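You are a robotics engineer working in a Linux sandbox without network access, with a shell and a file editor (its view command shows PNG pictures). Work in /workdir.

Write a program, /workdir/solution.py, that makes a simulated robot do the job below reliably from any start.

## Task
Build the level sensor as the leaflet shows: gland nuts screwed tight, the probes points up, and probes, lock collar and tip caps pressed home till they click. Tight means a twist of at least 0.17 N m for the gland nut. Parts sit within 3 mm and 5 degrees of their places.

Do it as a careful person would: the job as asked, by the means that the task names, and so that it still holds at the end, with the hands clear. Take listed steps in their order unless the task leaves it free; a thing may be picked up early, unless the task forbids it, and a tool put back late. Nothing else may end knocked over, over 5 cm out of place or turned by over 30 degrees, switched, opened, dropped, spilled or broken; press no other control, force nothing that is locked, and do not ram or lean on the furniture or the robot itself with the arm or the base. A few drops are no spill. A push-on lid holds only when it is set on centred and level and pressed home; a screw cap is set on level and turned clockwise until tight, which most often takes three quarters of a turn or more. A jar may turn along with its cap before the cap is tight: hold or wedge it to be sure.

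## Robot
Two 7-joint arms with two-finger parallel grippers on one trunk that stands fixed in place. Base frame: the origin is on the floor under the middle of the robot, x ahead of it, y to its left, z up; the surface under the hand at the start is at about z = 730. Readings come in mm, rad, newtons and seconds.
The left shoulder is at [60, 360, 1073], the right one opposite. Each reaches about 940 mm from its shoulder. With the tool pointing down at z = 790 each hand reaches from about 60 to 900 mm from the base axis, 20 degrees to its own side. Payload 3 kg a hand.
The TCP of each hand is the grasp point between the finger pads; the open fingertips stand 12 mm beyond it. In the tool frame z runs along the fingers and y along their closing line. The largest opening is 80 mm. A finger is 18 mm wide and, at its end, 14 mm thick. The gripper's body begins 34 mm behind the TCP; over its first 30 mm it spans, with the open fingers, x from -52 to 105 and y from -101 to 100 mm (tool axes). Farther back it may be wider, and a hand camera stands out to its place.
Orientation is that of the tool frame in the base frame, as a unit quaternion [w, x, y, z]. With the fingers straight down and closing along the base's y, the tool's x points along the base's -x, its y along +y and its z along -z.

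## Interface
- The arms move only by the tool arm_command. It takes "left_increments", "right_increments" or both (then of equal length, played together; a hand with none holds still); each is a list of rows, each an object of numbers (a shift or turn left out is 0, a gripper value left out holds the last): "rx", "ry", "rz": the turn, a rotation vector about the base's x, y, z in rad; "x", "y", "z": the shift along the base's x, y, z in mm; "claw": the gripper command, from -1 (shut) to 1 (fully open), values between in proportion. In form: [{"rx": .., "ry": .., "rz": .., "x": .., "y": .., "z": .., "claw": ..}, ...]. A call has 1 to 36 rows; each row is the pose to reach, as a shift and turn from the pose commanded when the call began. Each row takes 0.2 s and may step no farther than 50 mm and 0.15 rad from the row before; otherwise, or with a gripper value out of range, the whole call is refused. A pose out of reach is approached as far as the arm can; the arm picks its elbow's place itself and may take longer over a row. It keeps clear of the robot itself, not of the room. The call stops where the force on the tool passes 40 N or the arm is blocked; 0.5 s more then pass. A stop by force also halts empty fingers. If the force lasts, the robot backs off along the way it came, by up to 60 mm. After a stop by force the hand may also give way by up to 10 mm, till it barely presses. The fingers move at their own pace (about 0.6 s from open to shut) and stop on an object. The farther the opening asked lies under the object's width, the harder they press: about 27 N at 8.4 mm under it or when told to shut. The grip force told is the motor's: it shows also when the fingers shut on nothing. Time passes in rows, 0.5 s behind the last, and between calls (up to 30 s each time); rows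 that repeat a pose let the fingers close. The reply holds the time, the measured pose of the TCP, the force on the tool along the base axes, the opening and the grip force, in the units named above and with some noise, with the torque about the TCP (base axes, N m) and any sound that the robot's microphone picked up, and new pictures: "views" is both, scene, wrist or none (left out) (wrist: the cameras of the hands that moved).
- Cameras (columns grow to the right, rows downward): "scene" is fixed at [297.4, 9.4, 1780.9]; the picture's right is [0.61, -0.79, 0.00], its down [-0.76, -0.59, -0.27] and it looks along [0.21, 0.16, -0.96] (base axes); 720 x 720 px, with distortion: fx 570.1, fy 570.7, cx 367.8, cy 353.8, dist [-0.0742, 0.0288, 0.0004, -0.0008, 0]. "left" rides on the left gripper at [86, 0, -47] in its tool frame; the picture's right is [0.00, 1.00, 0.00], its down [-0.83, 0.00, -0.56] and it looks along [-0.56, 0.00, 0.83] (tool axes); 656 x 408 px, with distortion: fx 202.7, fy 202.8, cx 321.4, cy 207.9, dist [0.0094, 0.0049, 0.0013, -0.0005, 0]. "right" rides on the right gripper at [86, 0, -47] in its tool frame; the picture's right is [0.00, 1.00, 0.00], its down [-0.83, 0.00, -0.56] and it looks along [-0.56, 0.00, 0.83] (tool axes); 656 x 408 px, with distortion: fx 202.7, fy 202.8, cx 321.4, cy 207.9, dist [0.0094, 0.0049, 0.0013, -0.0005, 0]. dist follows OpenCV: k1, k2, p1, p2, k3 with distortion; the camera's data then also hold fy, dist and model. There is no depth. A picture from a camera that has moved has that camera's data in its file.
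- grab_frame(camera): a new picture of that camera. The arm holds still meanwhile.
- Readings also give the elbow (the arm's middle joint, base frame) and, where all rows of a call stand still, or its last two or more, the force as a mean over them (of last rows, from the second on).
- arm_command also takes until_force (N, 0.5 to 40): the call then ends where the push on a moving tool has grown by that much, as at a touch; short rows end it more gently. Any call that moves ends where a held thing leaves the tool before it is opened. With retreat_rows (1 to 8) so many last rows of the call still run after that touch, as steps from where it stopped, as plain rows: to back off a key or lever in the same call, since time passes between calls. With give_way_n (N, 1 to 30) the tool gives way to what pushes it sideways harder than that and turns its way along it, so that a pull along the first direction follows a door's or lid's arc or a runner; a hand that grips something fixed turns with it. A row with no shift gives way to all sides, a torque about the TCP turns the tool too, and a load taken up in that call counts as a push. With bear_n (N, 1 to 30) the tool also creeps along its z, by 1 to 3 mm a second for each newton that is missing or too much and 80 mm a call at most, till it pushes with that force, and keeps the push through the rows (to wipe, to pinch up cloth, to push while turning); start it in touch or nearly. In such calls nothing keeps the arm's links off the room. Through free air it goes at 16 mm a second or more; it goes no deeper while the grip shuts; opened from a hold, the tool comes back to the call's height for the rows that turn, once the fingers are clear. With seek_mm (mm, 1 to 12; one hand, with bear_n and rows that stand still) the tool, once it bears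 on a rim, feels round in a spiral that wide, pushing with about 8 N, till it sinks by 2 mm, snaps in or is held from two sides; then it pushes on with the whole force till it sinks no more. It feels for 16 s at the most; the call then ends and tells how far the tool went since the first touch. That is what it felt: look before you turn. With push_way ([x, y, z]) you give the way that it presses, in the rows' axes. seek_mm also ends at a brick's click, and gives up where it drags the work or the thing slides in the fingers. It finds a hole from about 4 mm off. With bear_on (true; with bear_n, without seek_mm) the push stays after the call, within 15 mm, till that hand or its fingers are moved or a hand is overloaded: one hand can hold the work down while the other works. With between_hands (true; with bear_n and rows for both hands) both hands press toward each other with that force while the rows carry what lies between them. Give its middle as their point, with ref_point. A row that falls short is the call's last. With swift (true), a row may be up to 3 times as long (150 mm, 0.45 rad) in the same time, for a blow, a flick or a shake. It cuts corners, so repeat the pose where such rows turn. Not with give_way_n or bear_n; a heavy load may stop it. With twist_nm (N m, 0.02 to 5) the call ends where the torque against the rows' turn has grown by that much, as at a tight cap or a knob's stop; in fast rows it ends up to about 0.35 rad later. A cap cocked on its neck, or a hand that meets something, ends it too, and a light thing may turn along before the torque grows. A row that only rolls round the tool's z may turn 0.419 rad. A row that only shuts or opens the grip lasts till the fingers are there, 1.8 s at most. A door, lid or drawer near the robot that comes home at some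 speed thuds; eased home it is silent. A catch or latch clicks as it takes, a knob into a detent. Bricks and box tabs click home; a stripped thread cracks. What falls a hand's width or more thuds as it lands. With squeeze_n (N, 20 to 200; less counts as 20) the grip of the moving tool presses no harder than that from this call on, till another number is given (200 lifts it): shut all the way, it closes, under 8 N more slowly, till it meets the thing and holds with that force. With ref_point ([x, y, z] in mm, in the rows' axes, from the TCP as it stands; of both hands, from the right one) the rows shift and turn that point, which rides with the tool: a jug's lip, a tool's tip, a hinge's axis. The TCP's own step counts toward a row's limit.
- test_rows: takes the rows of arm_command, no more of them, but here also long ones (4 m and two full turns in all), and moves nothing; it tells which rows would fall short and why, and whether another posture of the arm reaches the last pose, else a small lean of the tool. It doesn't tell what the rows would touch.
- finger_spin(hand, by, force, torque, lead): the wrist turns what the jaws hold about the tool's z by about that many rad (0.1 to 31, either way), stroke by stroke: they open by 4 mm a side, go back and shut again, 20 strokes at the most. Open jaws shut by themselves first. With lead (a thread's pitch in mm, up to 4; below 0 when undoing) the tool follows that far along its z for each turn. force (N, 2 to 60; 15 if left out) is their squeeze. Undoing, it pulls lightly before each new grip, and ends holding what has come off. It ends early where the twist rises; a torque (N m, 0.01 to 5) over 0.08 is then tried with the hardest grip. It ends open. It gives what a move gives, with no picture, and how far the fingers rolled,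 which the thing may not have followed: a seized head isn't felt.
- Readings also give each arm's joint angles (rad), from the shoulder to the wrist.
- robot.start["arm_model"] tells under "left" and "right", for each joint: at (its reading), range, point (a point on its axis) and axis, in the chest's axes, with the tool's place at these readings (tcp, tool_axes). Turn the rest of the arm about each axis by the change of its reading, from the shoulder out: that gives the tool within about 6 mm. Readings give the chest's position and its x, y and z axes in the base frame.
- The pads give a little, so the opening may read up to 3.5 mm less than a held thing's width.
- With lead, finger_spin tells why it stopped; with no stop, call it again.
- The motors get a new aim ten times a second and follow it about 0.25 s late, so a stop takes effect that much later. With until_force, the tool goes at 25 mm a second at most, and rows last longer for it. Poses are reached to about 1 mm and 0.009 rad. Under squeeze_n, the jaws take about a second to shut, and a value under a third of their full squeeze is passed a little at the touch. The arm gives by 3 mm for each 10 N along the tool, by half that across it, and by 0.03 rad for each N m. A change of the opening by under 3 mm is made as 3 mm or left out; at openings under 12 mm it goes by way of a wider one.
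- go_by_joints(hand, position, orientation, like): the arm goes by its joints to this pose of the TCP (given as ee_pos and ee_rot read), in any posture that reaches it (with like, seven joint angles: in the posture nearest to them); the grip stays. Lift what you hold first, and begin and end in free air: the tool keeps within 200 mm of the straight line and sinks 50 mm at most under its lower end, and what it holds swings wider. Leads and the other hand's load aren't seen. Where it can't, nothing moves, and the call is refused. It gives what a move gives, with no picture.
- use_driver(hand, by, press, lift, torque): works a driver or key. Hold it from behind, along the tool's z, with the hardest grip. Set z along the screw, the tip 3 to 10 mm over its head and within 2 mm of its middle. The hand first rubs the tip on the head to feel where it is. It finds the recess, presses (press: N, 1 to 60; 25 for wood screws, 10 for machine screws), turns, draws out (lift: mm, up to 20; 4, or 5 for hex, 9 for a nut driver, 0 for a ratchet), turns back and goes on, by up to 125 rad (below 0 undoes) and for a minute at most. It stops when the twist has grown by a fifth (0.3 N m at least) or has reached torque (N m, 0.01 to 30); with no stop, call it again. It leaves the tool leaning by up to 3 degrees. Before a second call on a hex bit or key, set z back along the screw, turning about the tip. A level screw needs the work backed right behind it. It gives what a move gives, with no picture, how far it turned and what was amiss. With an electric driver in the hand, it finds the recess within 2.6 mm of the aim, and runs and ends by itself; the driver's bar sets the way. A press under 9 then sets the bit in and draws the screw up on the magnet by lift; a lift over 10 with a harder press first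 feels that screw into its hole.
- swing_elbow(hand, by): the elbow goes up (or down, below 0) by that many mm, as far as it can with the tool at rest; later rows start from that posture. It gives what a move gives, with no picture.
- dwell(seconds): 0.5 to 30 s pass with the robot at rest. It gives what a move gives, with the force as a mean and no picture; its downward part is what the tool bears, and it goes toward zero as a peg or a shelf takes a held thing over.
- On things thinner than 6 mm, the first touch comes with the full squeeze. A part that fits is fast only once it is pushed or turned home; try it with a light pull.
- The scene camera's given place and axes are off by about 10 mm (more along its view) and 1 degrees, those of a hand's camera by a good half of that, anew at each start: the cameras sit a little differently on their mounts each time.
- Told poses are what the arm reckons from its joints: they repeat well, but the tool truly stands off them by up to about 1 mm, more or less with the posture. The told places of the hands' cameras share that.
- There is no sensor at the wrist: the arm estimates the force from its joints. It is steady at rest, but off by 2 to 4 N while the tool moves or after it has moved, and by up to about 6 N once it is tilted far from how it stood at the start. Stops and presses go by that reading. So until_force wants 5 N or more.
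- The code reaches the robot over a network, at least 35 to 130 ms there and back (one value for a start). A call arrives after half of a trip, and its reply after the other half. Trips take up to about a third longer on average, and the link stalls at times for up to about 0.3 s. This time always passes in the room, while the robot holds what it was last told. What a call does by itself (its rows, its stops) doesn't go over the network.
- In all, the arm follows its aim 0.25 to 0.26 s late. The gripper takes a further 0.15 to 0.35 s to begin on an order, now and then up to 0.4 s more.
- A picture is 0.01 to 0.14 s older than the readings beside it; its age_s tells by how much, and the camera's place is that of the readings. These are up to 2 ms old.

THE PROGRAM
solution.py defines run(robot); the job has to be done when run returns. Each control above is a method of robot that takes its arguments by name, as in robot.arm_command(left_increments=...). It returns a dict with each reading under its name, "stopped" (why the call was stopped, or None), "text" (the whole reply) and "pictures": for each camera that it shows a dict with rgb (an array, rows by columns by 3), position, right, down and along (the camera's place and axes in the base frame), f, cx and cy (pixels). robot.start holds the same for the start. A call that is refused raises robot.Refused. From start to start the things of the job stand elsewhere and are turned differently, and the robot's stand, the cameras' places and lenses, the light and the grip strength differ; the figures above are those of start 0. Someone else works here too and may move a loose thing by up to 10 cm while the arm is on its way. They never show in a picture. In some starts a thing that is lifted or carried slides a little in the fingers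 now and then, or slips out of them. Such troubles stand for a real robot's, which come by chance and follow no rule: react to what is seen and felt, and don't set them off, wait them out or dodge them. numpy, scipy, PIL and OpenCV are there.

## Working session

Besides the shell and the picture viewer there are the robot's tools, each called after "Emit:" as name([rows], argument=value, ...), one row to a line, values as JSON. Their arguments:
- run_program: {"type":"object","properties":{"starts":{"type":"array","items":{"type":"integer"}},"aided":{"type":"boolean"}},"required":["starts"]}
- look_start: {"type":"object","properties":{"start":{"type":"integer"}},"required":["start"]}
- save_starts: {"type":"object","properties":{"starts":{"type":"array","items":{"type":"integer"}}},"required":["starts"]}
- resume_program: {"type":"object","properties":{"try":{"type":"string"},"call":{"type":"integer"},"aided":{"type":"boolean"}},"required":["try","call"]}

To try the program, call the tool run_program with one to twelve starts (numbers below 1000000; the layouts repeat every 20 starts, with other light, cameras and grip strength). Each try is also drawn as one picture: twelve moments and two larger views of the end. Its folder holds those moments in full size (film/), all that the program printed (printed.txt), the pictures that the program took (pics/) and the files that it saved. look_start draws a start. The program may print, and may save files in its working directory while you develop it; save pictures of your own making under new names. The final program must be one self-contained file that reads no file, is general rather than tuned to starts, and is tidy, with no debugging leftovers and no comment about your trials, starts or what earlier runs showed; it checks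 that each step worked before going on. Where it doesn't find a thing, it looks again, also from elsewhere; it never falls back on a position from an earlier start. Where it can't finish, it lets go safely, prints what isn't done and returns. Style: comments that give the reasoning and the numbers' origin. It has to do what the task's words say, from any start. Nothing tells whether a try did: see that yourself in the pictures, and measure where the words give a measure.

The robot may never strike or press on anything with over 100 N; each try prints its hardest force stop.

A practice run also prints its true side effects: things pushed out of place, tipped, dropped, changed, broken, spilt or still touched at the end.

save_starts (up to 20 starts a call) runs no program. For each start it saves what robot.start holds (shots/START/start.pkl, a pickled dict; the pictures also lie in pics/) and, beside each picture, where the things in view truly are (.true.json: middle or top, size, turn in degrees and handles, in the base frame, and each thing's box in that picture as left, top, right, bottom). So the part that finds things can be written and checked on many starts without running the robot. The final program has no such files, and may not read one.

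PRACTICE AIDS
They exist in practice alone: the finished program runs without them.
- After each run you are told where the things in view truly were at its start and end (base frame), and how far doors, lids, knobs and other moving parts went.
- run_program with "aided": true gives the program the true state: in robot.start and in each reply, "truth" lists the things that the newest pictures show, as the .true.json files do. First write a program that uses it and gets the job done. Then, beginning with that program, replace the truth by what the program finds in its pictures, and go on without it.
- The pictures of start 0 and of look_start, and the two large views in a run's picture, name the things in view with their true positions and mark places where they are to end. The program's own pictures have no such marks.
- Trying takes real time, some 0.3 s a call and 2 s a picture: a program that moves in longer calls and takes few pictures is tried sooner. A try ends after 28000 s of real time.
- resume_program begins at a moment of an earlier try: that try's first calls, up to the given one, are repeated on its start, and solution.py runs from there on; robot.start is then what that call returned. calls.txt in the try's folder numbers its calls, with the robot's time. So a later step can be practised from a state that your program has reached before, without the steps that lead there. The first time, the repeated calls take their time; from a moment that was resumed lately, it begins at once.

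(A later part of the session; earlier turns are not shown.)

```bash
cd /workdir; cat src/65_work.py src/68_holds.py
```

```text
# ---------------------------------------------------------------------------
# The work: the head and all that is threaded onto it.
# ---------------------------------------------------------------------------

class Work:
    def __init__(self, link, scene, head):
        self.link, self.scene, self.head = link, scene, head
        self.built = {}      # seat: part, whether it is home or not
        self.fast = set()    # the seats where the twist has risen or a click has been heard
        self.done = set()
        self.doubted = []    # the click fits to press again, because one of them was heard to come loose
        self.snaps = self.pops = 0   # as many as have been accounted for

    @property
    def parts(self):
        return [self.head, *self.built.values()]

    @property
    def clicked(self):
        return [seat for seat in SEATS if seat.fastening == 'click' and seat in self.fast]

    @property
    def loose(self):
        return self.link.snaps - self.link.pops < len(self.clicked)

    def next_seat(self):
        if not self.loose:
            self.doubted = []
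        elif self.link.pops > self.pops:   # the newest is the likeliest; a cap passes the push on to its probe
            capped = [seat.stud for seat in self.clicked if seat.shape is CAP]
            self.doubted = [seat for seat in self.clicked[::-1] if not (seat.shape is PROBE and seat.stud in capped)]
        self.pops = self.link.pops
        return next(iter(self.doubted + [seat for seat in SEATS if seat not in self.done]), None)

    def move(self, pose):
        change = pose @ inverse(self.head.pose)
        slight = apart(pose[:3, 3], self.head.foot) < 1.5 and abs(bearing(change[:, 0])) < 1
        for part in self.built.values():
            if not (slight and part.shape is PROBE):   # their points are measured better by themselves
                part.pose = change @ part.pose
        self.head.pose = pose

    def track(self, views):
        """Measure the head and the probes' points anew; tells whether the head is about where it was."""
        fit = self.scene.fit(self.head, views, (3, 3, 0, 0, 0, 2))
        if fit.score < SEEN:
            return False
        self.move(fit.part.pose)
        for part in self.built.values():
            if part.shape is PROBE and len(views) > 1:
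                fit = self.scene.fit(part, views, (0.3, 0.3, 0.5, 0.3, 0.3, 0), pivot=frame(part.foot),
                                     reaches=(3, 2, 2))
                part.pose = fit.part.pose if fit.score > 0.25 else part.pose
        return True

    def find_again(self, hand):
        """Look for the head after someone has moved it, from so high up that no probe can be met."""
        scene, middle = self.scene, self.head.middle
        views = hand.look_round(middle, 4, 260, self.parts, best_slant=25)
        spots = scene.spots(HEAD, middle, 160, views, 2, self.parts)
        fits = [scene.best(guesses, views, self.parts) for guesses in spots]
        found, score = max(fits, key=lambda fit: fit.score, default=(None, 0))
        if score > 0.25:   # the plate hides much of it
            yaw = bearing(self.head.pose[:, 0])
            self.move(frame((*found.foot[:2], TABLE), yaw + wrap(bearing(found.pose[:, 0]) - yaw, 180)))
        raise Mishap('the sensor head was not where it had been')

    def mouth(self, seat):
        """The pose of a part as its foot meets the work."""
        pose = self.head.pose @ frame((seat.stud * PITCH, 0, seat.mouth))
        if seat.foot < 70:
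            return pose
        points = {other.stud: carry(part.pose, (0, 0, PROBE.height))
                  for other, part in self.built.items() if other.shape is PROBE}
        middle = points[seat.stud] if seat.shape.round else np.mean(list(points.values()), 0)
        return frame((*middle[:2], pose[2, 3]), bearing(points[1] - points[-1]))

    def home(self, seat):
        return frame(UP * (seat.foot - seat.mouth)) @ self.mouth(seat)

    def is_in(self, part, seat):
        """Whether a part has gone a good way into its seat."""
        return (apart(part.foot, self.mouth(seat)[:3, 3]) < 5 and tilt_of(part.pose) < 12
                and -4 < part.foot[2] - TABLE - seat.foot < 0.75 * (seat.mouth - seat.foot))

    def is_home(self, part, seat):
        fast = seat.fastening == 'lay' or seat in self.fast and seat not in self.doubted
        return fast and part.foot[2] - TABLE - seat.foot < 2.5 and tilt_of(part.pose) < 4

    def found_in(self, seat, views):
        """The part that the pictures show in a seat, home or not."""
        scene, mouth, expected = self.scene, self.mouth(seat), self.built.pop(seat, None)
        spare = [part for part in scene.astray + scene.parts if part.shape is seat.shape and part not in self.parts]
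        part = expected or min(spare, key=lambda part: apart(part.foot, mouth[:3, 3]))
        if part is not expected and part in scene.parts and apart(part.foot, mouth[:3, 3]) > 20:
            return None
        guesses = [Part(seat.shape, frame(UP * (z - seat.mouth)) @ mouth)
                   for z in spread(seat.foot, (seat.foot + 3 * seat.mouth) / 4, 8)[:5]]
        masks = scene.masks(guesses[0], views, [part])
        fits = [scene.fit(guess, views, (1, 1, 2, 1, 1, 1), masks, reaches=(4, 3, 2, 2)) for guess in guesses]
        fit = max(fits, key=lambda fit: fit.score + 0.08 * (fit is fits[0]))
        if fit.score > 0.7 * SEEN and self.is_in(fit.part, seat):
            scene.regain(part, fit.part.pose)
            self.built[seat] = part
            return part
        if expected in scene.parts:
            scene.lose(expected)
        return None


# ---------------------------------------------------------------------------
# Ways to hold a part.
# ---------------------------------------------------------------------------

# `width` is what the pads shut on, `span` what they have to get round, and `touch`
# a line of points, 1 mm apart, along which they meet the part.
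Hold = namedtuple('Hold', 'cost stance width span touch')

PAD_MIDDLE = 4.   # beyond the TCP


def line(start, end):
    return np.linspace(start, end, int(np.linalg.norm(np.subtract(end, start))) + 1)


def pads_at(place, stance):
    return stance._replace(place=place - PAD_MIDDLE * stance.pose[:3, 2])


def holds_on_bar(part):
    shape, level = part.shape, frame(yaw=bearing(part.pose[:, 0]))
    height = min(shape.hold, shape.height)
    touch = carry(part.pose, line((-shape.length / 2, 0, height), (shape.length / 2, 0, height)))
    slides = [0, -8, 8] + [share * shape.length for share in (-0.4, -0.32, -0.25, 0.25, 0.32, 0.4) if shape is not HEAD]
    for turn, lean, slide in itertools.product((0, 180), (0, -15, 15, -30, 30), slides):
        stance = Stance.of((part.pose if tilt_of(part.pose) > 4 else level) @ frame(yaw=turn, tilt=lean) @ FINGERS_DOWN)
        if abs(stance.roll) < 55:   # fingers that slant need more room to come straight down
            yield Hold(abs(slide) + abs(lean), pads_at(carry(part.pose, (slide, 0, shape.hold)), stance), shape.width,
                       shape.width + 24 * np.tan(np.radians(abs(stance.roll))), touch)


def holds_on_round(part):
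    shape, yaw = part.shape, bearing(part.axis)
    touch = carry(part.pose, line((0, 0, 0), UP * shape.waist))
    leans = (0, -12, 12, -20, 24, -30, 36, 48, 62, 76)
    if not 8 < tilt_of(part.pose) < 172:
        ways = [(0, each, 0, 0) for each in range(0, 360, 10)]
    elif shape.small:   # the pads straighten one that they meet askew
        ways = [(1.5 * abs(slide) + abs(skew), yaw + turn + skew, slide, skew) for turn, slide, skew
                in itertools.product((0, 180), (0, -3, 3, -6, 6), (0, -14, 14, -27, 27))]
    else:
        ways = [(0.1 * abs(slide), yaw + turn, slide, 0) for turn in (0, 180)
                for slide in spread(-shape.height / 2, shape.height / 2, 12)]
    for (cost, each, slide, skew), lean in itertools.product(ways, leans):
        stance = Stance(part.middle, each, lean)
        slide -= (shape.hold - shape.height / 2) * (part.axis @ stance.pose[:3, 2])
        yield Hold(cost + 0.4 * abs(lean), pads_at(part.middle + part.axis * slide, stance), shape.width,
                   shape.width + 0.8 * shape.height * np.sin(np.radians(abs(skew))), touch)

    if shape.small and abs(tilt_of(part.pose) - 90) < 15:   # by its ends, to get it away from what it lies against
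        touch = line(part.middle - UP * shape.width / 3, part.middle + UP * shape.width / 3)
        for turn, lean, slide in itertools.product((90, 270), leans[:7], (0, -3, 3, -6, 6)):
            stance = pads_at(part.middle + heading(yaw + turn) * slide, Stance(part.middle, yaw + turn, lean))
            yield Hold(60 + abs(slide) + 0.4 * abs(lean), stance, shape.height, shape.height, touch)


def bite(stance, touch):
    """How many mm of the line lie well inside the pads."""
    x, _, z = carry(inverse(stance.pose), touch).T
    return ramp(np.minimum(9 - abs(x), 9 - abs(z - 3)), 0, 2.5).sum()


def meets_palm(stance, part):
    x, _, z = carry(inverse(stance.pose) @ part.pose, part.shape.skin).T
    return ((-57 < x) & (x < 110) & (z < -30)).any()


def upright_lean(grip):
    return np.degrees(np.arctan2(grip[0, 2], -grip[2, 2]))


def carrying(grip, pose, yaw):
    """The stance that holds a part with this grip upright at the place of `pose`."""
    stance = Stance(np.zeros(3), yaw, upright_lean(grip))
    return stance.shifted(pose[:3, 3] - stance.pose[:3, :3] @ grip[:3, 3])


def least(choices):
    return min((choice.cost for choice in choices), default=np.inf)
```

```bash
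cd /workdir; cat src/70_job.py
```

```text
# ---------------------------------------------------------------------------
# The job.
# ---------------------------------------------------------------------------

STANDOFF = 22.   # over a grip, for the last look
HOVER = 2.5      # over the mouth of a hole, between tries
PATIENCE = 20    # goes at one step; turning a part over takes some of them

# A probe finds its hole from 1.2 mm off, the other parts from more. These rings leave no place farther than that.
RINGS = [(0, 0)] + [radius * heading(yaw)[:2] for radius, count in ((1.7, 6), (3.3, 10))
                    for yaw in np.arange(count) * 360 / count]


class Job:
    def __init__(self, robot):
        self.crew = Crew(robot)
        self.link, self.scene = self.crew.link, self.crew.scene
        self.work = None
        self.rooms = []     # the clearances round the work, with a tight and a wide margin
        self.fresh = None   # pictures of the work, while nothing has touched it since
        self.goes = 0
        self.chance = np.random.default_rng(0)

    @property
    def hand(self):
        return self.crew.hand

    def persist(self, step, *arguments):
        """Have goes at a step till it tells that it is done."""
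        self.goes = 0
        while self.goes < PATIENCE:
            try:
                if step(*arguments):
                    return True
                self.goes += 1
            except Mishap as mishap:
                print(f'Trying again: {mishap}.')
                self.goes += mishap.weight
        return False

    def take_stock(self):
        self.work = Work(self.link, self.scene, self.crew.survey())
        return True

    def tidy_up(self, shape):
        """Put down what is not needed now, and look for what has just gone astray: it may lie in the way."""
        if self.hand.load and self.hand.load.shape is not shape:
            self.set_down()
        for part in self.scene.astray[:]:
            if not part.sought and not self.hand.load:
                self.fresh = None
                self.crew.search(part, everywhere=False)

    def spare(self, shape):
        """The part of this shape to take next: the nearest to the work of those that have given the least trouble."""
        return min((part for part in self.scene.parts if part.shape is shape and part not in self.work.built.values()),
                   key=lambda part: (len(part.failed), apart(part.middle, self.work.head.foot)), default=None)

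    def locate(self, shape):
        """A spare part, freshly measured."""
        for part in self.scene.astray:
            if part.shape is shape:
                if self.crew.search(part, everywhere=True):
                    return part
                raise NotFound(f'a {shape.name} is nowhere to be seen')
        part = self.spare(shape)
        if not self.crew.examine(part):
            raise Mishap(f'the {shape.name} is not where it was')
        return part

    def inspect(self):
        """Pictures of the work by the camera of the hand that is going to work on it."""
        if not self.fresh or self.fresh[0].lens is not self.hand.lens:
            work, self.fresh = self.work, None
            top = max(solid[:, 2].max() for part in work.parts for solid in part.solids)
            views = self.hand.look_round(np.array([*work.head.foot[:2], top - 15]), 2, 70, work.parts)
            if not work.track(views):
                work.find_again(self.hand)
            self.fresh = views
        return self.fresh

    # -- Picking up ----------------------------------------------------------

    def plan_grips(self, hand, part, seat=None, without=()):
        """The ways for this hand to take a part, costed along with the way into the seat that each leaves."""
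        shape, choices, put_costs = part.shape, [], {}
        holds = [hold for hold in (holds_on_round if shape.round else holds_on_bar)(part)
                 if bite(hold.stance, hold.touch) > 2 and hand.strain(hold.stance) < np.inf]
        ways = [part, part.end_for_end()] if shape.reversible else [part]
        for penalty, slack, margin in ((0, 6, 4), (12, 4, 2), (30, 2.5, 1)) if holds else ():
            room = Clearance(self.scene, margin, [part, *without])
            for hold in holds:
                gap = min(hold.span + 2 * slack, Hand.WIDE)
                lift = max(room.lift(hold.stance, [hold.width, gap]), 0)
                stance = hold.stance.raised(lift)
                held = bite(stance, hold.touch)
                if held < 2 or meets_palm(stance, part):
                    continue
                cost = hold.cost + penalty + 1.5 * lift + 4 * max(7 - held, 0) + hand.strain(stance)
                if seat:
                    grips = [inverse(stance.pose) @ way.pose for way in ways]
                    key = tuple(np.round([*grips[0][:3, 2] * 10, *grips[0][:3, 3] / 5]))
                    if key not in put_costs:
                        put_costs[key] = min(self.put_cost(hand, seat, grip) for grip in grips)
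                    cost += put_costs[key]
                # A thin thing that lies flat is only caught with the fingertips right on the table.
                deeper = 2.5 * (min(shape.width, shape.height) <= 5 and lift > 0.5 and not part.stands_tall)
                choices.append(Choice(cost + self.chance.uniform(0, 1 + 6 * len(part.failed)),
                                      stance.raised(STANDOFF), stance.raised(-deeper), gap, hold.width))
            if least(choices) < penalty + 12:
                break
        return choices

    def put_cost(self, hand, seat, grip):
        """What it takes to get a part from this grip into its seat, at worst by way of the table."""
        lean = upright_lean(grip)
        return min(least(self.plan_puts(hand, seat, grip, step=30)), 80 + abs(lean - np.clip(lean, -20, 50)))

    def fetch(self, part, seat=None):
        """Pick a part up with the hand that has the best way to it; if neither has one, make room."""
        nearer = self.crew.hand_for(part.middle)
        self.rooms = [Clearance(self.scene, margin, [part]) for margin in (1.5, 4)]
        plans, costs = {}, {}
        for hand in sorted(self.crew.hands, key=lambda hand: hand is not nearer):
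            handicap = 30 * part.failed.count(hand) + 40 * (hand is not nearer)
            if handicap < min(costs.values(), default=np.inf):
                plans[hand] = self.plan_grips(hand, part, seat)
                costs[hand] = least(plans[hand]) + handicap
        hand = self.crew.turn_to(min(costs, key=costs.get))
        try:
            if not plans[hand] or len(part.failed) % 5 == 4 and not part.stands_tall:
                self.make_room(part, seat)
            if seat:
                self.inspect()
            self.pick(part, plans[hand])
        except Mishap:
            part.failed.append(hand)
            raise
        if seat and part.shape.reversible and (self.put_cost(hand, seat, inverse(hand.tool) @ part.end_for_end().pose)
                                               < self.put_cost(hand, seat, hand.grip)):
            hand.regrip(part.end_for_end().pose)

    def pick(self, part, choices):
        hand = self.hand
        choice = hand.travel(choices)
        fit = self.scene.fit(part, [hand.look()], (1, 1, 0, 0, 0, 0), reaches=(4, 3, 2))
        if fit.score > 0.25:
            choice = choice._replace(stance=choice.stance.shifted(fit.part.foot - part.foot))
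            part.pose = fit.part.pose
        elif not part.failed:   # if it is found there again, it is only the hand's shadow that hides it
            raise Mishap(f'the {part.shape.name} is no longer where it was')
        hand.settle(lambda: choice.stance.place - hand.stance.place)
        hand.lower(choice.stance.place[2] - choice.then.place[2], force=8)
        if hand.stance.place[2] > choice.stance.place[2] - STANDOFF + 3:
            hand.rise(STANDOFF)
            raise Mishap(f'the fingers met something on their way down to the {part.shape.name}')
        hand.take(part, choice.width)

    def make_room(self, part, seat):
        """Take away the spare part that keeps the hand from this one. If there is none, push this one."""
        others = [other for other in self.scene.parts if other not in (part, *self.work.parts)
                  and other.shape not in (LEAFLET, PROBE) and apart(other.middle, part.middle) < 160]

        def cost_without(gone):
            return min(least(self.plan_grips(self.hand, part, seat, gone)), 1e3)

        if others and cost_without(others) < cost_without([]) - 20:
            other = min(others, key=lambda other: cost_without([other]) + apart(other.middle, part.middle) / 2
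                        - other.shape.height / 4 + 1e3 * len(other.failed))
            if self.crew.examine(other):
                other.failed.append(self.hand)
                self.pick(other, self.plan_grips(self.hand, other))
        elif not part.stands_tall and part not in self.work.built.values():
            self.shove(part)
        raise Mishap(f'the {part.shape.name} was hard to get at')

    def shove(self, part):
        """Push a part along with the shut fingers; best near its top, so that one on its edge falls flat."""
        hand, points = self.hand, carry(part.pose, part.shape.skin)
        room, things, choices = Clearance(self.scene, 2, [part]), self.scene.relief(0.5, [part]), []
        lengthwise = bearing(part.axis if part.shape.round else part.pose[:, 0])
        for way, aside, depth in itertools.product(lengthwise + np.arange(0, 360, 30), (0, -7, 7), (5, 12, 24)):
            along, across, height = carry(inverse(frame(part.middle, way)), points).T
            met = (abs(across - aside) < 7) & (height > height.max() - depth + 2)
            if not met.any():
                continue
            length = min(45 + np.ptp(along), 170)
            start = carry(frame(part.middle, way), (along[met].min() - 20, aside, height.max() - depth + 12))
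            steps = np.outer(spread(0, length, 8), heading(way))
            blocked = np.mean([(things.at(points + step) > points[:, 2] + 3).mean() for step in steps])
            for yaw in way + np.arange(0, 360, 90):
                stance = Stance(start, yaw)
                end = stance.shifted(steps[-1])
                cost = (hand.strain(stance) + hand.strain(end) + depth + abs(aside) + 0.2 * length + 500 * blocked
                        + self.chance.uniform(0, 15))
                if (cost < np.inf and self.scene.on_table(end.place + 60 * heading(way))
                        and all(room.lift(stance.shifted(step), [0]) < 1 for step in steps)):
                    choices.append(Choice(cost, stance.raised(STANDOFF), end, gap=1))
        choice, self.fresh = hand.travel(choices), None
        if not hand.lower(STANDOFF, force=8):
            way = choice.then.place - choice.stance.place + UP * STANDOFF
            hand.send([dict(zip('xyz', way * share)) for share in spread(0, 1, 0.04)[1:]], until_force=10)
        hand.rise(part.shape.width + STANDOFF)
        self.scene.lose(part)

    def regard(self, view):
        """Measure how the load sits in the fingers. One picture tells its distance poorly, so the
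        least telling story wins: it is as it was taken, it slid down, or it went any way."""
        hand, part, shape = self.hand, self.hand.load, self.hand.load.shape
        pivot, masks = frame(hand.stance.place, hand.stance.yaw), [view.clear_of()]
        flat = 0 if shape.round else 1
        turn = 0 if shape.small else 0.2 if shape is PROBE else 200 / shape.size   # a small part's lean hardly shows
        steady = self.scene.fit(part, [view], (0.7, 0.5, 0, flat, turn, flat), masks, pivot, (3, 2, 2))
        stories = [(steady.score - 0.05 * shape.small * apart(steady.part.foot, part.foot) ** 2, steady)]
        any_way = 0.08 if hand.offers > 1 or abs(hand.stance.lean) > 45 and not shape.round else 0.3
        for penalty, xs in ((0.06, [0]), (any_way, [-4, 4])) if shape is not PROBE else ():   # its slide is felt
            turns = 3 * turn * (len(xs) > 1 or not shape.round)
            for x, z, angle in itertools.product(xs, (3, -2, -7), {-turns, 0, turns}):
                guess = Part(shape, pivot @ nudge(np.array([x, 0, z, 0, angle, 0])) @ inverse(pivot) @ part.pose)
                fit = self.scene.fit(guess, [view], (abs(x), 0.5, 4, flat, turns, flat), masks, pivot, (7, 4, 3, 2, 2))
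                stories.append((fit.score - penalty, fit))
        hand.regrip(max(stories, key=lambda story: story[0])[1].part.pose)

    # -- Putting down --------------------------------------------------------

    def plan_puts(self, hand, seat, grip, step=15):
        """The stances from which a part in this grip can go into its seat."""
        shape, mouth, lean = seat.shape, self.work.mouth(seat), upright_lean(grip)
        lopsided = not shape.round and abs(grip[0, 3]) > 16   # the plate would droop
        if abs(grip[1, 2]) > 0.5 or lopsided or abs(lean) > (115 if shape.height > 20 else 38):
            return []
        yaws = bearing(mouth[:, 0]) + np.arange(0, 360, step if shape.round else 180)
        gaps = [shape.width, shape.width + 9]
        may_fall = 0 if seat.fastening != 'lay' else 30 if shape.round else 6
        choices = []
        for stance in (carrying(grip, mouth, yaw) for yaw in yaws):
            home = stance.raised(seat.foot - seat.mouth)
            cost = hand.strain(stance.raised(25)) + hand.strain(home) + 0.1 * abs(lean) + 15 * (lean < -45)
            if cost < np.inf and self.rooms[0].lift(home, gaps) <= may_fall:
                cramped = self.rooms[1].lift(home, gaps) > may_fall
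                across = abs(np.cos(np.radians(stance.yaw - bearing(mouth[:, 0]))))   # the row hides itself lengthwise
                choices.append(Choice(cost + 12 * cramped + 6 * across, stance.raised(12), home))
        return choices

    def free_spots(self, part):
        """(cost, place, yaws of the hand) for putting a part aside."""
        hand, plank, tabletop = self.hand, self.scene.boards[0], self.crew.tabletop
        if part.shape is PLATE and part.contains(self.scene.slots(plank)[1].middle, 10):
            # The probes keep the hand from the plate's middle. On the gasket's empty ribs it is clear of them.
            return [(0, self.scene.slots(plank)[0].foot, [hand.stance.yaw])]
        edge, things = tabletop.room([part])
        size = part.shape.size / 2
        cost = (np.maximum(size + 140 - things, 0) + 3 * np.maximum(size + 60 - edge, 0) + 1e4 * (edge < 35)
                + np.maximum(abs(tabletop.distance(hand.shoulder) - 530) - 150, 0)
                + 0.1 * tabletop.distance(part.middle))
        if hand in part.failed:   # let the other hand have a go
            cost += 0.5 * np.maximum(np.maximum(*[tabletop.distance(each.shoulder) for each in self.crew.hands]), 700)
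        return [(1e4 - score, np.array([*place, TABLE]), range(0, 360, 30))
                for score, place, _ in tabletop.chart.peaks(lambda _: 1e4 - cost, [0], 60, 8)]

    def set_down(self):
        """Put the load on a free spot. A part that can only go in upright is put as upright as the hand
        can lean near the table; the others may also lie, and a probe has to."""
        hand, part, shape = self.hand, self.hand.load, self.hand.load.shape
        tilts = [-90, 90] if shape is PROBE else [0, -90, 90] if shape.round and shape.height > 20 else [0]
        aims = [wrap(upright_lean(hand.grip) + tilt) for tilt in tilts] if abs(hand.grip[1, 2]) < 0.5 else [0]
        leans = {(lean, abs(lean - aim) + 0.2 * abs(lean)) for aim in aims for lean in np.clip(aim, -20, (50, 70))}
        room, choices = Clearance(self.scene, 3, [part]), []
        for (cost, spot, yaws), (lean, lean_cost) in itertools.product(self.free_spots(part), leans):
            for yaw in yaws:
                points = carry(Stance(np.zeros(3), yaw, lean).pose @ hand.grip, shape.solids[0][0])
                stance = Stance(spot - (*points.mean(0)[:2], points[:, 2].min()), yaw, lean)
                lift = max(room.lift(stance, [hand.gap + 9], hand.load_points), 0)
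                facing = abs(wrap(yaw - bearing(spot - hand.shoulder) - 180 * (lean > 20)))   # wrist on the near side
                if lift < 8:
                    choices.append(Choice(cost + 3 * lean_cost + lift + hand.strain(stance) + 0.1 * facing,
                                          stance.raised(lift + STANDOFF), stance.raised(lift)))
        hand.travel(choices)
        hand.lower(STANDOFF + 8, force=6, pace=3)
        hand.release()

    def site_head(self):
        """Stand the head between the boards where both hands reach it at full height, with room
        for them all round. Tells whether it stands so."""
        head, tabletop = self.work.head, self.crew.tabletop
        self.tidy_up(HEAD)
        if not self.hand.load:
            self.locate(HEAD)
        edge, things = tabletop.room([head])
        x, y = np.moveaxis(tabletop.chart.xy, 2, 0)
        far = np.maximum(*[tabletop.distance(hand.shoulder) for hand in self.crew.hands])
        between = (self.scene.boards[1].foot[1] < y) & (y < self.scene.boards[0].foot[1])

        def merit(yaw):
            to_edge, to_things = (tabletop.least_along(layer, yaw, 2 * PITCH) for layer in (edge, things))
            shortfalls = ((far - 680, 1), (170 - to_things, 0.5), (88 - to_things, 5), (62 - to_edge, 5),
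                          (420 - x, 1), (self.scene.table[0, 0] + 115 - x, 5))
            return (1e4 * between - 0.1 * far - 0.3 * abs(yaw)
                    - sum(weight * np.maximum(short, 0) for short, weight in shortfalls))

        score, place, yaw = tabletop.chart.peaks(merit, [0, -20, -40], 50)[0]
        if not self.hand.load:
            now = merit(wrap(bearing(head.pose[:, 0]), 180))[tabletop.distance(head.foot) < 8].max()
            if now > score - 15 and tilt_of(head.pose) < 4:
                head.pose, self.fresh = frame((*head.foot[:2], TABLE), bearing(head.pose[:, 0])), None
                head.pose = with_gland_ahead(head, self.inspect())
                return True
            self.fetch(head)
        hand = self.hand
        stances = [carrying(hand.grip, frame((*place, TABLE)), yaw + turn) for turn in (0, 180)]
        hand.travel([Choice(hand.strain(stance) + 0.1 * abs(hand.wound(stance).yaw - hand.stance.yaw),
                            stance.raised(12), stance) for stance in stances])
        hand.lower(22, force=7, pace=3)
        hand.release()
        return False

    # -- Building ------------------------------------------------------------

    def build_in(self, seat):
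        """One go at getting a part into its seat; tells whether it is home."""
        work = self.work
        self.tidy_up(seat.shape)
        if not self.hand.load:
            spare = self.spare(seat.shape)
            self.crew.turn_to(self.crew.hand_for(spare.middle) if spare and not self.goes else self.hand)
            views, part = self.inspect(), work.built.get(seat)
            if self.goes and (seat not in work.clicked or seat in work.doubted):   # a click is proof enough
                part = work.found_in(seat, views)
            part = part or self.locate(seat.shape)
            if not work.is_in(part, seat):
                work.fast.discard(seat)
            elif work.is_home(work.built.setdefault(seat, part), seat):
                part.pose = part.pose if seat.shape is PROBE else work.home(seat)
                return True
            if seat.fastening != 'screw' or seat not in work.built:
                self.fetch(part, seat)

        hand = self.hand
        if hand.load and not work.is_in(hand.load, seat):
            work.built.pop(seat, None)
            self.rooms = [Clearance(self.scene, margin, [hand.load]) for margin in (1.5, 4)]
            choices = self.plan_puts(hand, seat, hand.grip)
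            if not choices or hand.offers > 1 + (seat.shape is PROBE):
                hand.load.failed += [hand] * (hand.offers > 0)
                self.set_down()
                return False
            self.offer(seat, choices)
        self.fresh = None
        {'lay': self.lay, 'screw': self.screw, 'click': self.click}[seat.fastening](seat)
        return False

    def offer(self, seat, choices):
        """Bring the load to its seat and feel for the way in."""
        hand, part, work = self.hand, self.hand.load, self.work
        hand.offers, self.fresh = hand.offers + 1, None
        if not part.shape.round:   # a bar hides the work from the camera, so look from beside it
            choices = [each._replace(stance=each.stance.shifted(side * 80 * each.stance.pose[:3, 1] + 15 * UP))
                       for each in choices for side in (-1, 1)]
        choice = hand.travel(choices)
        view = hand.look()
        self.regard(view)
        if not work.track([view]) and abs(choice.then.lean) < 45 and hand.offers == 1:
            work.find_again(hand)

        mouth, yaw = work.mouth(seat), choice.then.yaw
        if not part.shape.round:
            yaw += wrap(bearing(mouth[:, 0]) - bearing(part.pose[:, 0]), 180)
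        hover, depth = 10, min(0.25 * (seat.mouth - seat.foot), 8) + 1.5
        hand.move(carrying(hand.grip, mouth, yaw).raised(hover), pace=20)
        for offset in RINGS:
            aim = mouth[:3, 3] + frame(yaw=yaw)[:3, :2] @ offset
            hand.settle(lambda: aim + UP * hover - part.foot)
            hand.lower(hover + depth + 2, force=6, pace=2)
            if part.foot[2] < aim[2] - depth + 1.5:
                return
            if part.foot[2] > aim[2] + 1:   # nothing is there to touch: the part has slid down in the fingers
                hand.regrip(frame(UP * (aim[2] - part.foot[2])) @ part.pose)
            hover = HOVER
            hand.rise(aim[2] + hover + 1.5 - part.foot[2])
        self.withdraw(seat, 'did not go in')

    def withdraw(self, seat, reason):
        hand, part = self.hand, self.hand.load
        hand.rise(TABLE + seat.mouth + 15 - part.foot[2])
        if part.shape is CAP:
            hand.regrip(part.end_for_end().pose)   # its ends look much alike: it may be the closed one
        raise Mishap(f'the {seat} {reason}')

    def let_go(self, seat, pose):
        part = self.work.built[seat] = self.hand.load
        self.hand.release()
        part.pose = pose

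    def lay(self, seat):
        """Let the part down as far as the hand can follow; it slides the rest."""
        hand = self.hand
        depth = hand.load.foot[2] - TABLE - seat.foot
        room = Clearance(self.scene, 1.5, [hand.load])
        hand.lower(depth - max(room.lift(hand.stance.raised(-depth), [hand.gap, hand.gap + 9]), -1), force=9)
        self.let_go(seat, self.work.home(seat))

    def click(self, seat):
        hand, part, work, idle = self.hand, self.hand.load, self.work, self.hand.push
        home = TABLE + seat.foot
        if hand.lower(part.foot[2] - home - 9, force=8) and part.foot[2] > home + 16:
            self.withdraw(seat, 'stuck on its way')
        for force in (18, 23, 28):   # the fits take at 10 to 20 N
            if self.link.snaps == work.snaps:
                hand.lower(max(part.foot[2] - home, 0) + 8, force=max(force - hand.push + idle, 5), pace=1.5)
        if self.link.snaps == work.snaps and seat not in work.fast:
            self.withdraw(seat, 'did not click')
        work.snaps, work.doubted = self.link.snaps, [other for other in work.doubted if other != seat]
        work.fast.add(seat)
        # The arm is a spring of 0.3 mm a newton along the tool and half that across it. Take off the
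        # push, all but what its reading may be off: a pull of 7 N would draw the probe.
        hand.rise((hand.push - idle - 4) * 0.15 * (1 + abs(hand.tool[2, 2])))
        self.let_go(seat, work.home(seat))

    def screw(self, seat):
        hand, work = self.hand, self.work
        if hand.load:
            hand.lower(hand.load.foot[2] - TABLE - seat.foot - 4.5, force=5, pace=1.5)
            self.let_go(seat, hand.load.pose)
        nut = work.built[seat]
        place = np.array([*work.mouth(seat)[:2, 3], nut.foot[2] + NUT.hold + PAD_MIDDLE])
        if abs(hand.stance.lean) > 4 or np.linalg.norm(hand.stance.place - place) > 5:
            hand.travel([Choice(hand.strain(stance), stance, gap=NUT.width + 9)
                         for stance in (Stance(place, yaw) for yaw in range(0, 360, 30))])
        hand.move(Stance(place, hand.stance.yaw), pace=5)
        hand.settle(lambda: place - hand.stance.place)
        for _ in range(3):
            # The thread's pitch is 1.5 mm. The torque asked leaves room over the 0.17 N m that count as tight.
            stopped = self.link.call('finger_spin', hand=hand.side, by=31, force=15, torque=0.25, lead=1.5)
            twist = re.search(r'about ([\d.]+) N m', str(stopped))
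            if 'rose to the torque' in str(stopped) or twist and float(twist.group(1)) >= 0.2:
                work.fast.add(seat)
            if stopped or hand.stance.place[2] < TABLE + seat.foot + NUT.hold:
                break

    def build(self):
        if not (self.persist(self.take_stock) and self.persist(self.site_head)):
            return
        for _ in range(2 * len(SEATS)):   # some may have to be pressed again
            seat = self.work.next_seat()
            if not seat:
                return
            self.work.done.discard(seat)
            if not self.persist(self.build_in, seat):
                return
            self.work.done.add(seat)

    def clear_hands(self):
        for hand in sorted(self.crew.hands, key=lambda hand: hand is not self.hand):
            try:
                if hand.load:
                    self.set_down()
                hand.park()
            except Mishap as mishap:
                print(f'Could not clear the {hand.side} hand: {mishap}.')

    def report(self):
        missing = [str(seat) for seat in SEATS if not (self.work and seat in self.work.done)]
        if self.work and self.work.loose:
            missing.append('a click fit that was heard to come loose')
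        print('Not done: ' + '; '.join(missing) + '.' if missing else 'The level sensor is built.')


def run(robot):
    job = Job(robot)
    job.build()
    job.clear_hands()
    job.report()
```

```bash
cd /workdir; cat tmp/devtail.py; cat tmp/dev.py; cat tmp/t34.py; cat tmp/ed.py; cat tmp/lg.sh; cat tmp/build.py
```

```text
# ======== DEV ========
import pickle as _pk, time as _tm, traceback as _tb, random as _rd
np.set_printoptions(suppress=True, precision=1, linewidth=200)
_LOG = open('log.txt', 'w'); _ST = dict(n=0, pic=0, job=None, truth=[], drop=None, drops={})
def _log(*a):
    j = _ST['job']
    print('%6.1f #%d' % (j.link.reading['time_s'] if j else 0, _ST['n']), *a, file=_LOG, flush=True)
def _P(p): return '%s %s t%.0f' % (p.shape.name, p.middle, tilt_of(p.pose))
def _T(p):
    key = p.shape.name.split()[-1]
    c = [t for t in _ST['truth'] if key in t['name']]
    if not c: return ''
    t = min(c, key=lambda t: np.linalg.norm(p.middle - t['centre']))
    return 'err %s truetilt %s' % (p.middle - t['centre'], t['tilt'])
class _Robot:
    def __init__(s, r): s._r = r; s.start = r.start; s.Refused = r.Refused
    def __getattr__(s, name):
        def f(**k):
            _ST['n'] += 1
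            j = _ST['job']; h = k.get('hand') or ('left' if 'left_increments' in k else 'right')
            if name == 'arm_command' and _ST['drop'] is not None and j.hand.load and 'until_force' not in k:
                rows = k[h + '_increments']
                if not any('claw' in r for r in rows):
                    if _ST['drop'] < len(rows):
                        i = _ST['drop']; rows = rows[:i] + [dict(r, claw=min((j.hand.gap + 8) / 40 - 1, 1)) for r in (rows + rows[-1:] * 3)[i:i + 3]]
                        getattr(s._r, name)(**{h + '_increments': rows[:36]}); _ST['n'] += 1; _ST['drop'] = None
                        r = dict(getattr(s._r, name)(**{h + '_increments': [{'claw': -1.}]}), stopped='INJECTED: the held thing left the tool')
                        _log('    INJECTED DROP', j.hand.load.shape.name, r[h + '_ee_pos']); return r
                    _ST['drop'] -= len(rows)
            r = getattr(s._r, name)(**k)
            if name == 'grab_frame': _ST['truth'] = r.get('truth') or []
            elif name == 'test_rows':
                if 'fall short' in r['text']: _log('   test:', r['text'][:170])
            elif r['stopped'] or r.get('heard') or name in ('finger_spin', 'swing_elbow'):
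                _log('   ', name, np.round(k.get('until_force', 0)), r[h + '_ee_pos'], r[h + '_ft_force'], r[h + '_finger_gap'], str(r['stopped']).replace('the force on the tool changed by as much as was asked', 'TOUCH#').split('#')[0][:150], r.get('heard', ''), r.get('fingers rolled', ''))
            return r
        return f
def _wrap(cls, name, after=None, before=None):
    old = getattr(cls, name)
    def new(self, *a, **k):
        if before: before(self, *a, **k)
        try: r = old(self, *a, **k)
        except Mishap as m:
            if not getattr(m, 'told', 0): m.told = 1; _log('MISHAP in', name, m)
            raise
        if after: after(self, r, *a, **k)
        return r
    setattr(cls, name, new)
def _look(self):
    r = self.link.robot.grab_frame(camera=self.side); p = r['pictures'][self.side]; _ST['pic'] += 1
    j = _ST['job']
    _pk.dump(dict(picture=dict(p, rgb=cv2.imencode('.png', p['rgb'])[1]), tool=self.tool, gap=self.gap, side=self.side, gain=self.lens.gain, mount=self.lens.mount, truth=r.get('truth'), table=j.scene.table,
                  parts=[(q.shape.name, q.pose) for q in j.scene.boards + j.scene.parts], load=self.load and (self.load.shape.name, self.load.pose)), open('v%03d.pkl' % _ST['pic'], 'wb'))
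    s = self.stance; _log('  look v%03d' % _ST['pic'], self.side, s.place, '%.0f %.0f' % (s.yaw, s.lean), 'q', np.array(self.link.reading[self.side + '_joint angles']))
    return View(p, self.lens, self.tool, self.gap)
Hand.look = _look
_wrap(Crew, 'survey', lambda s, r: _log('SURVEY', [h.lens.mount for h in s.hands], s.scene.table.ravel(), *['\n     ' + _P(p) for p in s.scene.parts if p.shape.small or p.shape in (HEAD, LEAFLET)], 'astray', len(s.scene.astray)))
_wrap(Job, 'build_in', lambda s, r, seat: r and _log('DONE', seat), lambda s, seat: _log('==', seat, 'go', s.goes, 'DOUBTED' * (seat in s.work.doubted)))
_wrap(Job, 'site_head', None, lambda s: _log('== site', s.goes))
_wrap(Scene, 'best', lambda s, r, *a, **k: _log('  best %.2f' % r.score, _P(r.part), _T(r.part)))
_wrap(Work, 'track', lambda s, r, v: _log('  track', r, s.head.foot, '%.1f' % bearing(s.head.pose[:, 0]), [carry(inverse(s.head.pose), carry(p.pose, (0, 0, 199))) for p in s.built.values() if p.shape is PROBE]))
_wrap(Work, 'found_in', lambda s, r, seat, v: _log('  found_in', r and (carry(inverse(s.head.pose), r.foot) - (seat.stud * PITCH, 0, seat.foot), 't%.1f' % tilt_of(r.pose), _T(r)), 'clicks', s.link.snaps, s.link.pops))
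def _after_take(s, r, p, w):
    _log('  take', _P(p), s.side, 'gap', s.gap, 'stance', s.stance.place, '%.0f %.0f %.0f' % s.stance[1:], 'grip', s.grip[:3, 3], 'up %.0f' % upright_lean(s.grip))
    key = p.shape.name.split()[-1]; n = _ST['drops'].get(key, 0)
    _ST['drop'] = None
    if p not in _ST['job'].work.built.values() and n < _MOST and _ST['rd'].random() < _DROP.get(key, _DROP.get('*', 0)):
        _ST['drop'] = _ST['rd'].randrange(1, 26); _ST['drops'][key] = n + 1
_wrap(Hand, 'take', _after_take)
def _before_regard(s, v): _ST['grip'] = s.hand.grip; _ST['fits'] = []
def _after_regard(s, r, v):
    f = _ST.pop('fits'); n = (len(f) - 1) // 3
    _log('  regard steady %.2f z %.2f free %.2f' % (f[0].score, max([x.score for x in f[1:1 + min(n, 9)]] + [0]), max([x.score for x in f[1 + min(n, 9):]] + [0])), 'dfoot', s.hand.grip[:3, 3] - _ST['grip'][:3, 3], 'dlean %.1f' % (upright_lean(s.hand.grip) - upright_lean(_ST['grip'])), _T(s.hand.load))
_wrap(Job, 'regard', _after_regard, _before_regard)
def _after_fit(s, r, part, views, *a, **k):
    if 'fits' in _ST: _ST['fits'].append(r)
    else:
        who = [f.name for f in _tb.extract_stack(limit=4)[:2]]
        if who[1] in ('pick', 'track', 'find_leaflet', 'find_point'): _log('    fit(%s) %.2f' % (who[1], r.score), part.shape.name, 'd', r.part.middle - part.middle, 'axis %.0f' % bearing(r.part.axis) if who[1] == 'find_point' else '')
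_wrap(Scene, 'fit', _after_fit)
for _c, _ns in ((Job, ('pick', 'offer', 'set_down', 'lay', 'click', 'screw', 'make_room', 'shove')), (Crew, ('search',)), (Work, ('find_again',))):
    for _n in _ns: _wrap(_c, _n, None, (lambda n: lambda s, *a, **k: _log(' ', n, *[_P(x) for x in a if isinstance(x, Part)], k or ''))(_n))
_wrap(Job, 'plan_grips', lambda s, r, hand, part, *a: _log('  plan', hand.side, part.shape.name, len(r), '%.0f' % least(r)))
_wrap(Hand, 'untangle', None, lambda s: _log('  UNTANGLE', s.side))
_wrap(Hand, 'follow', lambda s, r, *a, **k: r or _log('  FELL SHORT', s.stance.place, a[-1].place))
_wrap(Hand, 'release', lambda s, r: _log('  release', s.stance.place, '%.0f %.0f' % s.stance[1:3]))
_init = Job.__init__
def _new_init(s, r): _init(s, r); _ST['job'] = s
Job.__init__ = _new_init
_SH = [HEAD, GASKET, PLATE, SPACER, NUT, PROBE, COLLAR, CAP, LEAFLET, ROD_BOARD, SLEEVE_BOARD, *SLEEVES.values()]
_CL = [Part, Scene, Tabletop, Chart, Seat]
def _ids(j): return _SH + _CL + j.crew.hands
def _save(s, seat):
    if s.goes or seat in s.work.doubted: return
    ids = _ids(s)
    class PK(_pk.Pickler):
        def persistent_id(_, o):
            for i, x in enumerate(ids):
                if o is x: return i
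    w = {k: v for k, v in s.work.__dict__.items() if k not in ('link', 'scene')}
    PK(open('state%02d.pkl' % _ALL.index(seat), 'wb')).dump(dict(scene=s.scene.__dict__, work=w, top={k: v for k, v in s.crew.tabletop.__dict__.items() if k in ('bare', 'corners')}, sounds=(s.link.snaps, s.link.pops), side=s.hand.side,
        hands=[(h.lens.gain, h.lens.mount, h.easy_joints) for h in s.crew.hands], t=s.link.reading['time_s'], n=_ST['n']))
    _log('STATE', _ALL.index(seat))
_wrap(Job, 'build_in', None, _save)
_ALL = SEATS[:]
def _restore(robot, f):
    robot.start = dict(robot.start, pictures={h: robot.grab_frame(camera=h)['pictures'][h] for h in ('left', 'right')})
    def stock(s):
        ids = _ids(s)
        class UP_(_pk.Unpickler):
            def persistent_load(_, i): return ids[i]
        st = UP_(open(f, 'rb')).load()
        s.scene.__dict__.update(st['scene']); s.work = Work(s.link, s.scene, None); s.work.__dict__.update(st['work']); s.link.snaps, s.link.pops = st['sounds']
        s.crew.tabletop = t = Tabletop.__new__(Tabletop); t.__dict__.update(st['top']); t.scene, t.chart = s.scene, Chart((600, 250), 800, 5); t.cells = np.dstack([t.chart.xy, np.zeros(t.chart.xy.shape[:2])])
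        for h, (g, m, q) in zip(s.crew.hands, st['hands']): h.lens.gain, h.lens.mount, h.easy_joints, h.margin = g, m, q, 12.
        s.crew.hand = s.crew.hands[st['side'] == 'right']
        return True
    Job.take_stock, Job.site_head = stock, lambda s: True
_run = run
def run(robot):
    global SEATS
    _ST['rd'] = _rd.Random(int(abs(robot.start['pictures']['scene']['rgb'].astype(float).sum())) + _SEED)
    robot = _Robot(robot)
    if _STATE: _restore(robot, _STATE)
    SEATS = SEATS[:_LIMIT]
    try: _run(robot)
    except Exception:
        _log(_tb.format_exc()); raise
    _log('END')
import glob,json,pickle,sys,time
from PIL import Image
import os
for _f in sorted(glob.glob('/workdir/src/*.py')): exec(compile(open(_f).read(),_f,'exec'))
np.set_printoptions(suppress=True,precision=2,linewidth=170)
DIRS=sorted(glob.glob('/workdir/runs/011_*'))
def toolof(r,h):
    q=r[h+'_ee_rot']; return pose_of(r[h+'_ee_pos'],Rotation.from_quat([*q[1:],q[0]]).as_matrix())
def load(f,lens,h):
    d=pickle.load(open(f,'rb')); return View(d[0],lens,toolof(d[1],h),d[1][h+'_finger_gap'])
def lensof(f): return Lens(pickle.load(open(f,'rb'))[0])
def draw(v,pieces,size=400,pad=10,img=None,box=None):
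    allp=np.vstack(pieces);lo=np.maximum(allp.min(0)-pad,0).astype(int);hi=np.minimum(allp.max(0)+pad,[655,407]).astype(int)
    if box is not None: lo,hi=np.array(box[:2]),np.array(box[2:])
    if (hi<=lo+2).any(): return np.zeros((10,10,3),np.uint8)
    sc=size/max(hi-lo); src=v.rgb if img is None else img
    if src.ndim==2: src=np.dstack([src*255.]*3)
    im=cv2.resize(src[lo[1]:hi[1],lo[0]:hi[0]].astype(np.float32),None,fx=sc,fy=sc,interpolation=cv2.INTER_CUBIC).clip(0,255).astype(np.uint8)
    for p in pieces:
        h=cv2.convexHull((((np.clip(p,-2000,2000)-lo+.5)*sc-.5)*16).astype(np.int32));cv2.polylines(im,[h],True,(255,0,255),1,cv2.LINE_AA,4)
    return np.ascontiguousarray(im[::-1,::-1])
def label(im,t): cv2.putText(im,str(t),(2,11),0,.4,(0,255,255),1); return im
def sheet(ims,cols,f='a.png'):
    ims=[np.dstack([(i*255).clip(0,255).astype(np.uint8)]*3) if i.ndim==2 else i for i in ims]
    H=max(i.shape[0] for i in ims);W=max(i.shape[1] for i in ims)
    ims=[np.pad(i,((0,H-i.shape[0]),(0,W-i.shape[1]),(0,0))) for i in ims]
    while len(ims)%cols: ims.append(np.zeros_like(ims[0]))
    Image.fromarray(np.vstack([np.hstack(ims[i:i+cols]) for i in range(0,len(ims),cols)])).save('/workdir/tmp/'+f)
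def truth(d,n): return [t for t in json.load(open(d+'/truth.json')) if n in t['name']]
SHAPES={s.name:s for s in (HEAD,GASKET,PLATE,SPACER,NUT,PROBE,COLLAR,CAP,LEAFLET,ROD_BOARD,SLEEVE_BOARD,*SLEEVES.values())}
def lv(run,n):
    d=pickle.load(open(glob.glob('/workdir/runs/%s*'%run)[0]+'/v%03d.pkl'%n,'rb'))
    if d['picture']['rgb'].ndim<3: d['picture']['rgb']=cv2.imdecode(d['picture']['rgb'],1)
    L=Lens(d['picture']); L.gain=d['gain']; L.mount=d['mount']; v=View(d['picture'],L,d['tool'],d['gap']); v.d=d
    sc=Scene(); ps=[Part(SHAPES[n],p) for n,p in d['parts']]; sc.boards,sc.parts=ps[:2],ps[2:]; v.scene=sc; sc.table=d.get('table',sc.table)
    v.load=d['load'] and min((p for p in sc.parts if p.shape.name==d['load'][0]),key=lambda p:np.abs(p.pose-d['load'][1]).sum())
    return v
def ov(v,parts,size=400,pad=12,img=None,box=None):
    return draw(v,[v.project(carry(p.pose,pts)) for p in parts for pts,_ in p.outlines_from(v)],size,pad,img,box)
def raw(v,parts,size=400,pad=12,img=None):
    allp=np.vstack([v.project(s) for p in parts for s in p.solids]);lo=np.maximum(allp.min(0)-pad,0).astype(int);hi=np.minimum(allp.max(0)+pad,[655,407]).astype(int)
    return draw(v,[np.array([[-99,-99],[-98,-99],[-99,-98.]])],size,pad,img,(*lo,*hi))
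def named(v,n): return [p for p in v.scene.parts if n in p.shape.name]
def tru(v,n): return [t for t in v.d['truth'] if n in t['name']]
class FakeRobot:
    class Refused(Exception): pass
    def __init__(s): s.start=pickle.load(open('/workdir/shots/0/start.pkl','rb'))
    def test_rows(s,**k): return {'text':''}
def fakejob(v):
    j=Job(FakeRobot()); j.scene.boards,j.scene.parts=v.scene.boards,v.scene.parts; j.work=Work(j.link,j.scene,named(v,'head')[0]); j.crew.hand=j.crew.hands[v.d['side']=='right']
    for h in j.crew.hands: h.margin=12
    j.scene.table=v.d.get('table',np.array([[250.,-400],[1100,850]]))
    for seat in SEATS:
        try: hm=j.work.home(seat)
        except Exception: break
        for p in j.scene.parts:
            if p.shape is seat.shape and np.linalg.norm(p.foot-hm[:3,3])<6: j.work.built[seat]=p
    j.rooms=[Clearance(j.scene,m) for m in (1.5,4)]; return j
exec(open('/workdir/tmp/dev.py').read())
for run in sorted(glob.glob('/workdir/runs/01[67]_*')):
    run=run.split('/')[-1]
    vs=[lv(run,k) for k in range(1,11)]
    later={}
    for k in range(11,40):
        try: x=lv(run,k)
        except Exception: break
        later.setdefault(x.d['side'],x)
    for v in vs:
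        o=later.get(v.d['side'],vs[-1] if v.d['side']=='left' else None)
        if o is None: continue
        v.lens.gain=o.lens.gain; v.lens.mount=o.lens.mount; v.balance()
    sc=vs[-1].scene; mid=(sc.boards[0].middle+sc.boards[1].middle)/2
    t=tru(vs[0],'head')
    print(run,t and (t[0]['centre'],t[0]['yaw']),[(f.part.middle.round(1),round(bearing(f.part.pose[:,0])),round(f.score,2)) for f in [sc.best(g,vs) for g in sc.spots(HEAD,mid,400,vs,2)]])
for ks in ((168,169),(172,173),(180,181),(184,185)):
    vs=[lv('017_start35',k) for k in ks]; sc=vs[0].scene; p=named(vs[0],'spacer')[0]
    p.pose=resting(SPACER,(524.3,187.4),TABLE,5).pose@frame(roll=7)
    f=sc.best([p],vs,[p]); print(ks,f.score,f.part.middle,tilt_of(f.part.pose))
def sub(p,old,new,n=1):
    s=open(p).read(); assert s.count(old)>=1,(p,old); open(p,'w').write(s.replace(old,new) if n==0 else s.replace(old,new,n))
def between(p,a,b,new):
    s=open(p).read(); i=s.index(a); j=s.index(b,i); open(p,'w').write(s[:i]+new+s[j:])
G,I,T,S,H,V,J=['/workdir/src/%s.py'%n for n in ('10_geometry','20_sight','30_things','40_scene','50_hand','60_survey','70_job')]
D='/workdir/tmp/devtail.py'
W,K='/workdir/src/65_work.py','/workdir/src/68_holds.py'
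#!/bin/bash
# lg.sh run pattern nlines
grep -m1 -A${3:-40} -- "$2" runs/$1*/log.txt | cut -c1-${4:-190}
# build.py [limit [drop-dict [most [statefile]]]]
import glob,sys
s=''.join(open(f).read() for f in sorted(glob.glob('/workdir/src/*.py')))
a=sys.argv[1:]+[None]*4
if a[0]: s+=open('/workdir/tmp/devtail.py').read()+'_LIMIT = %s\n_DROP = %s\n_MOST = %s\n_STATE = %r\n_SEED = 0\n'%(a[0],a[1] or '{}',a[2] or 1,a[3])
open('/workdir/solution.py','w').write(s); compile(s,'s','exec'); print(len(s.split('\n')),'lines')
```

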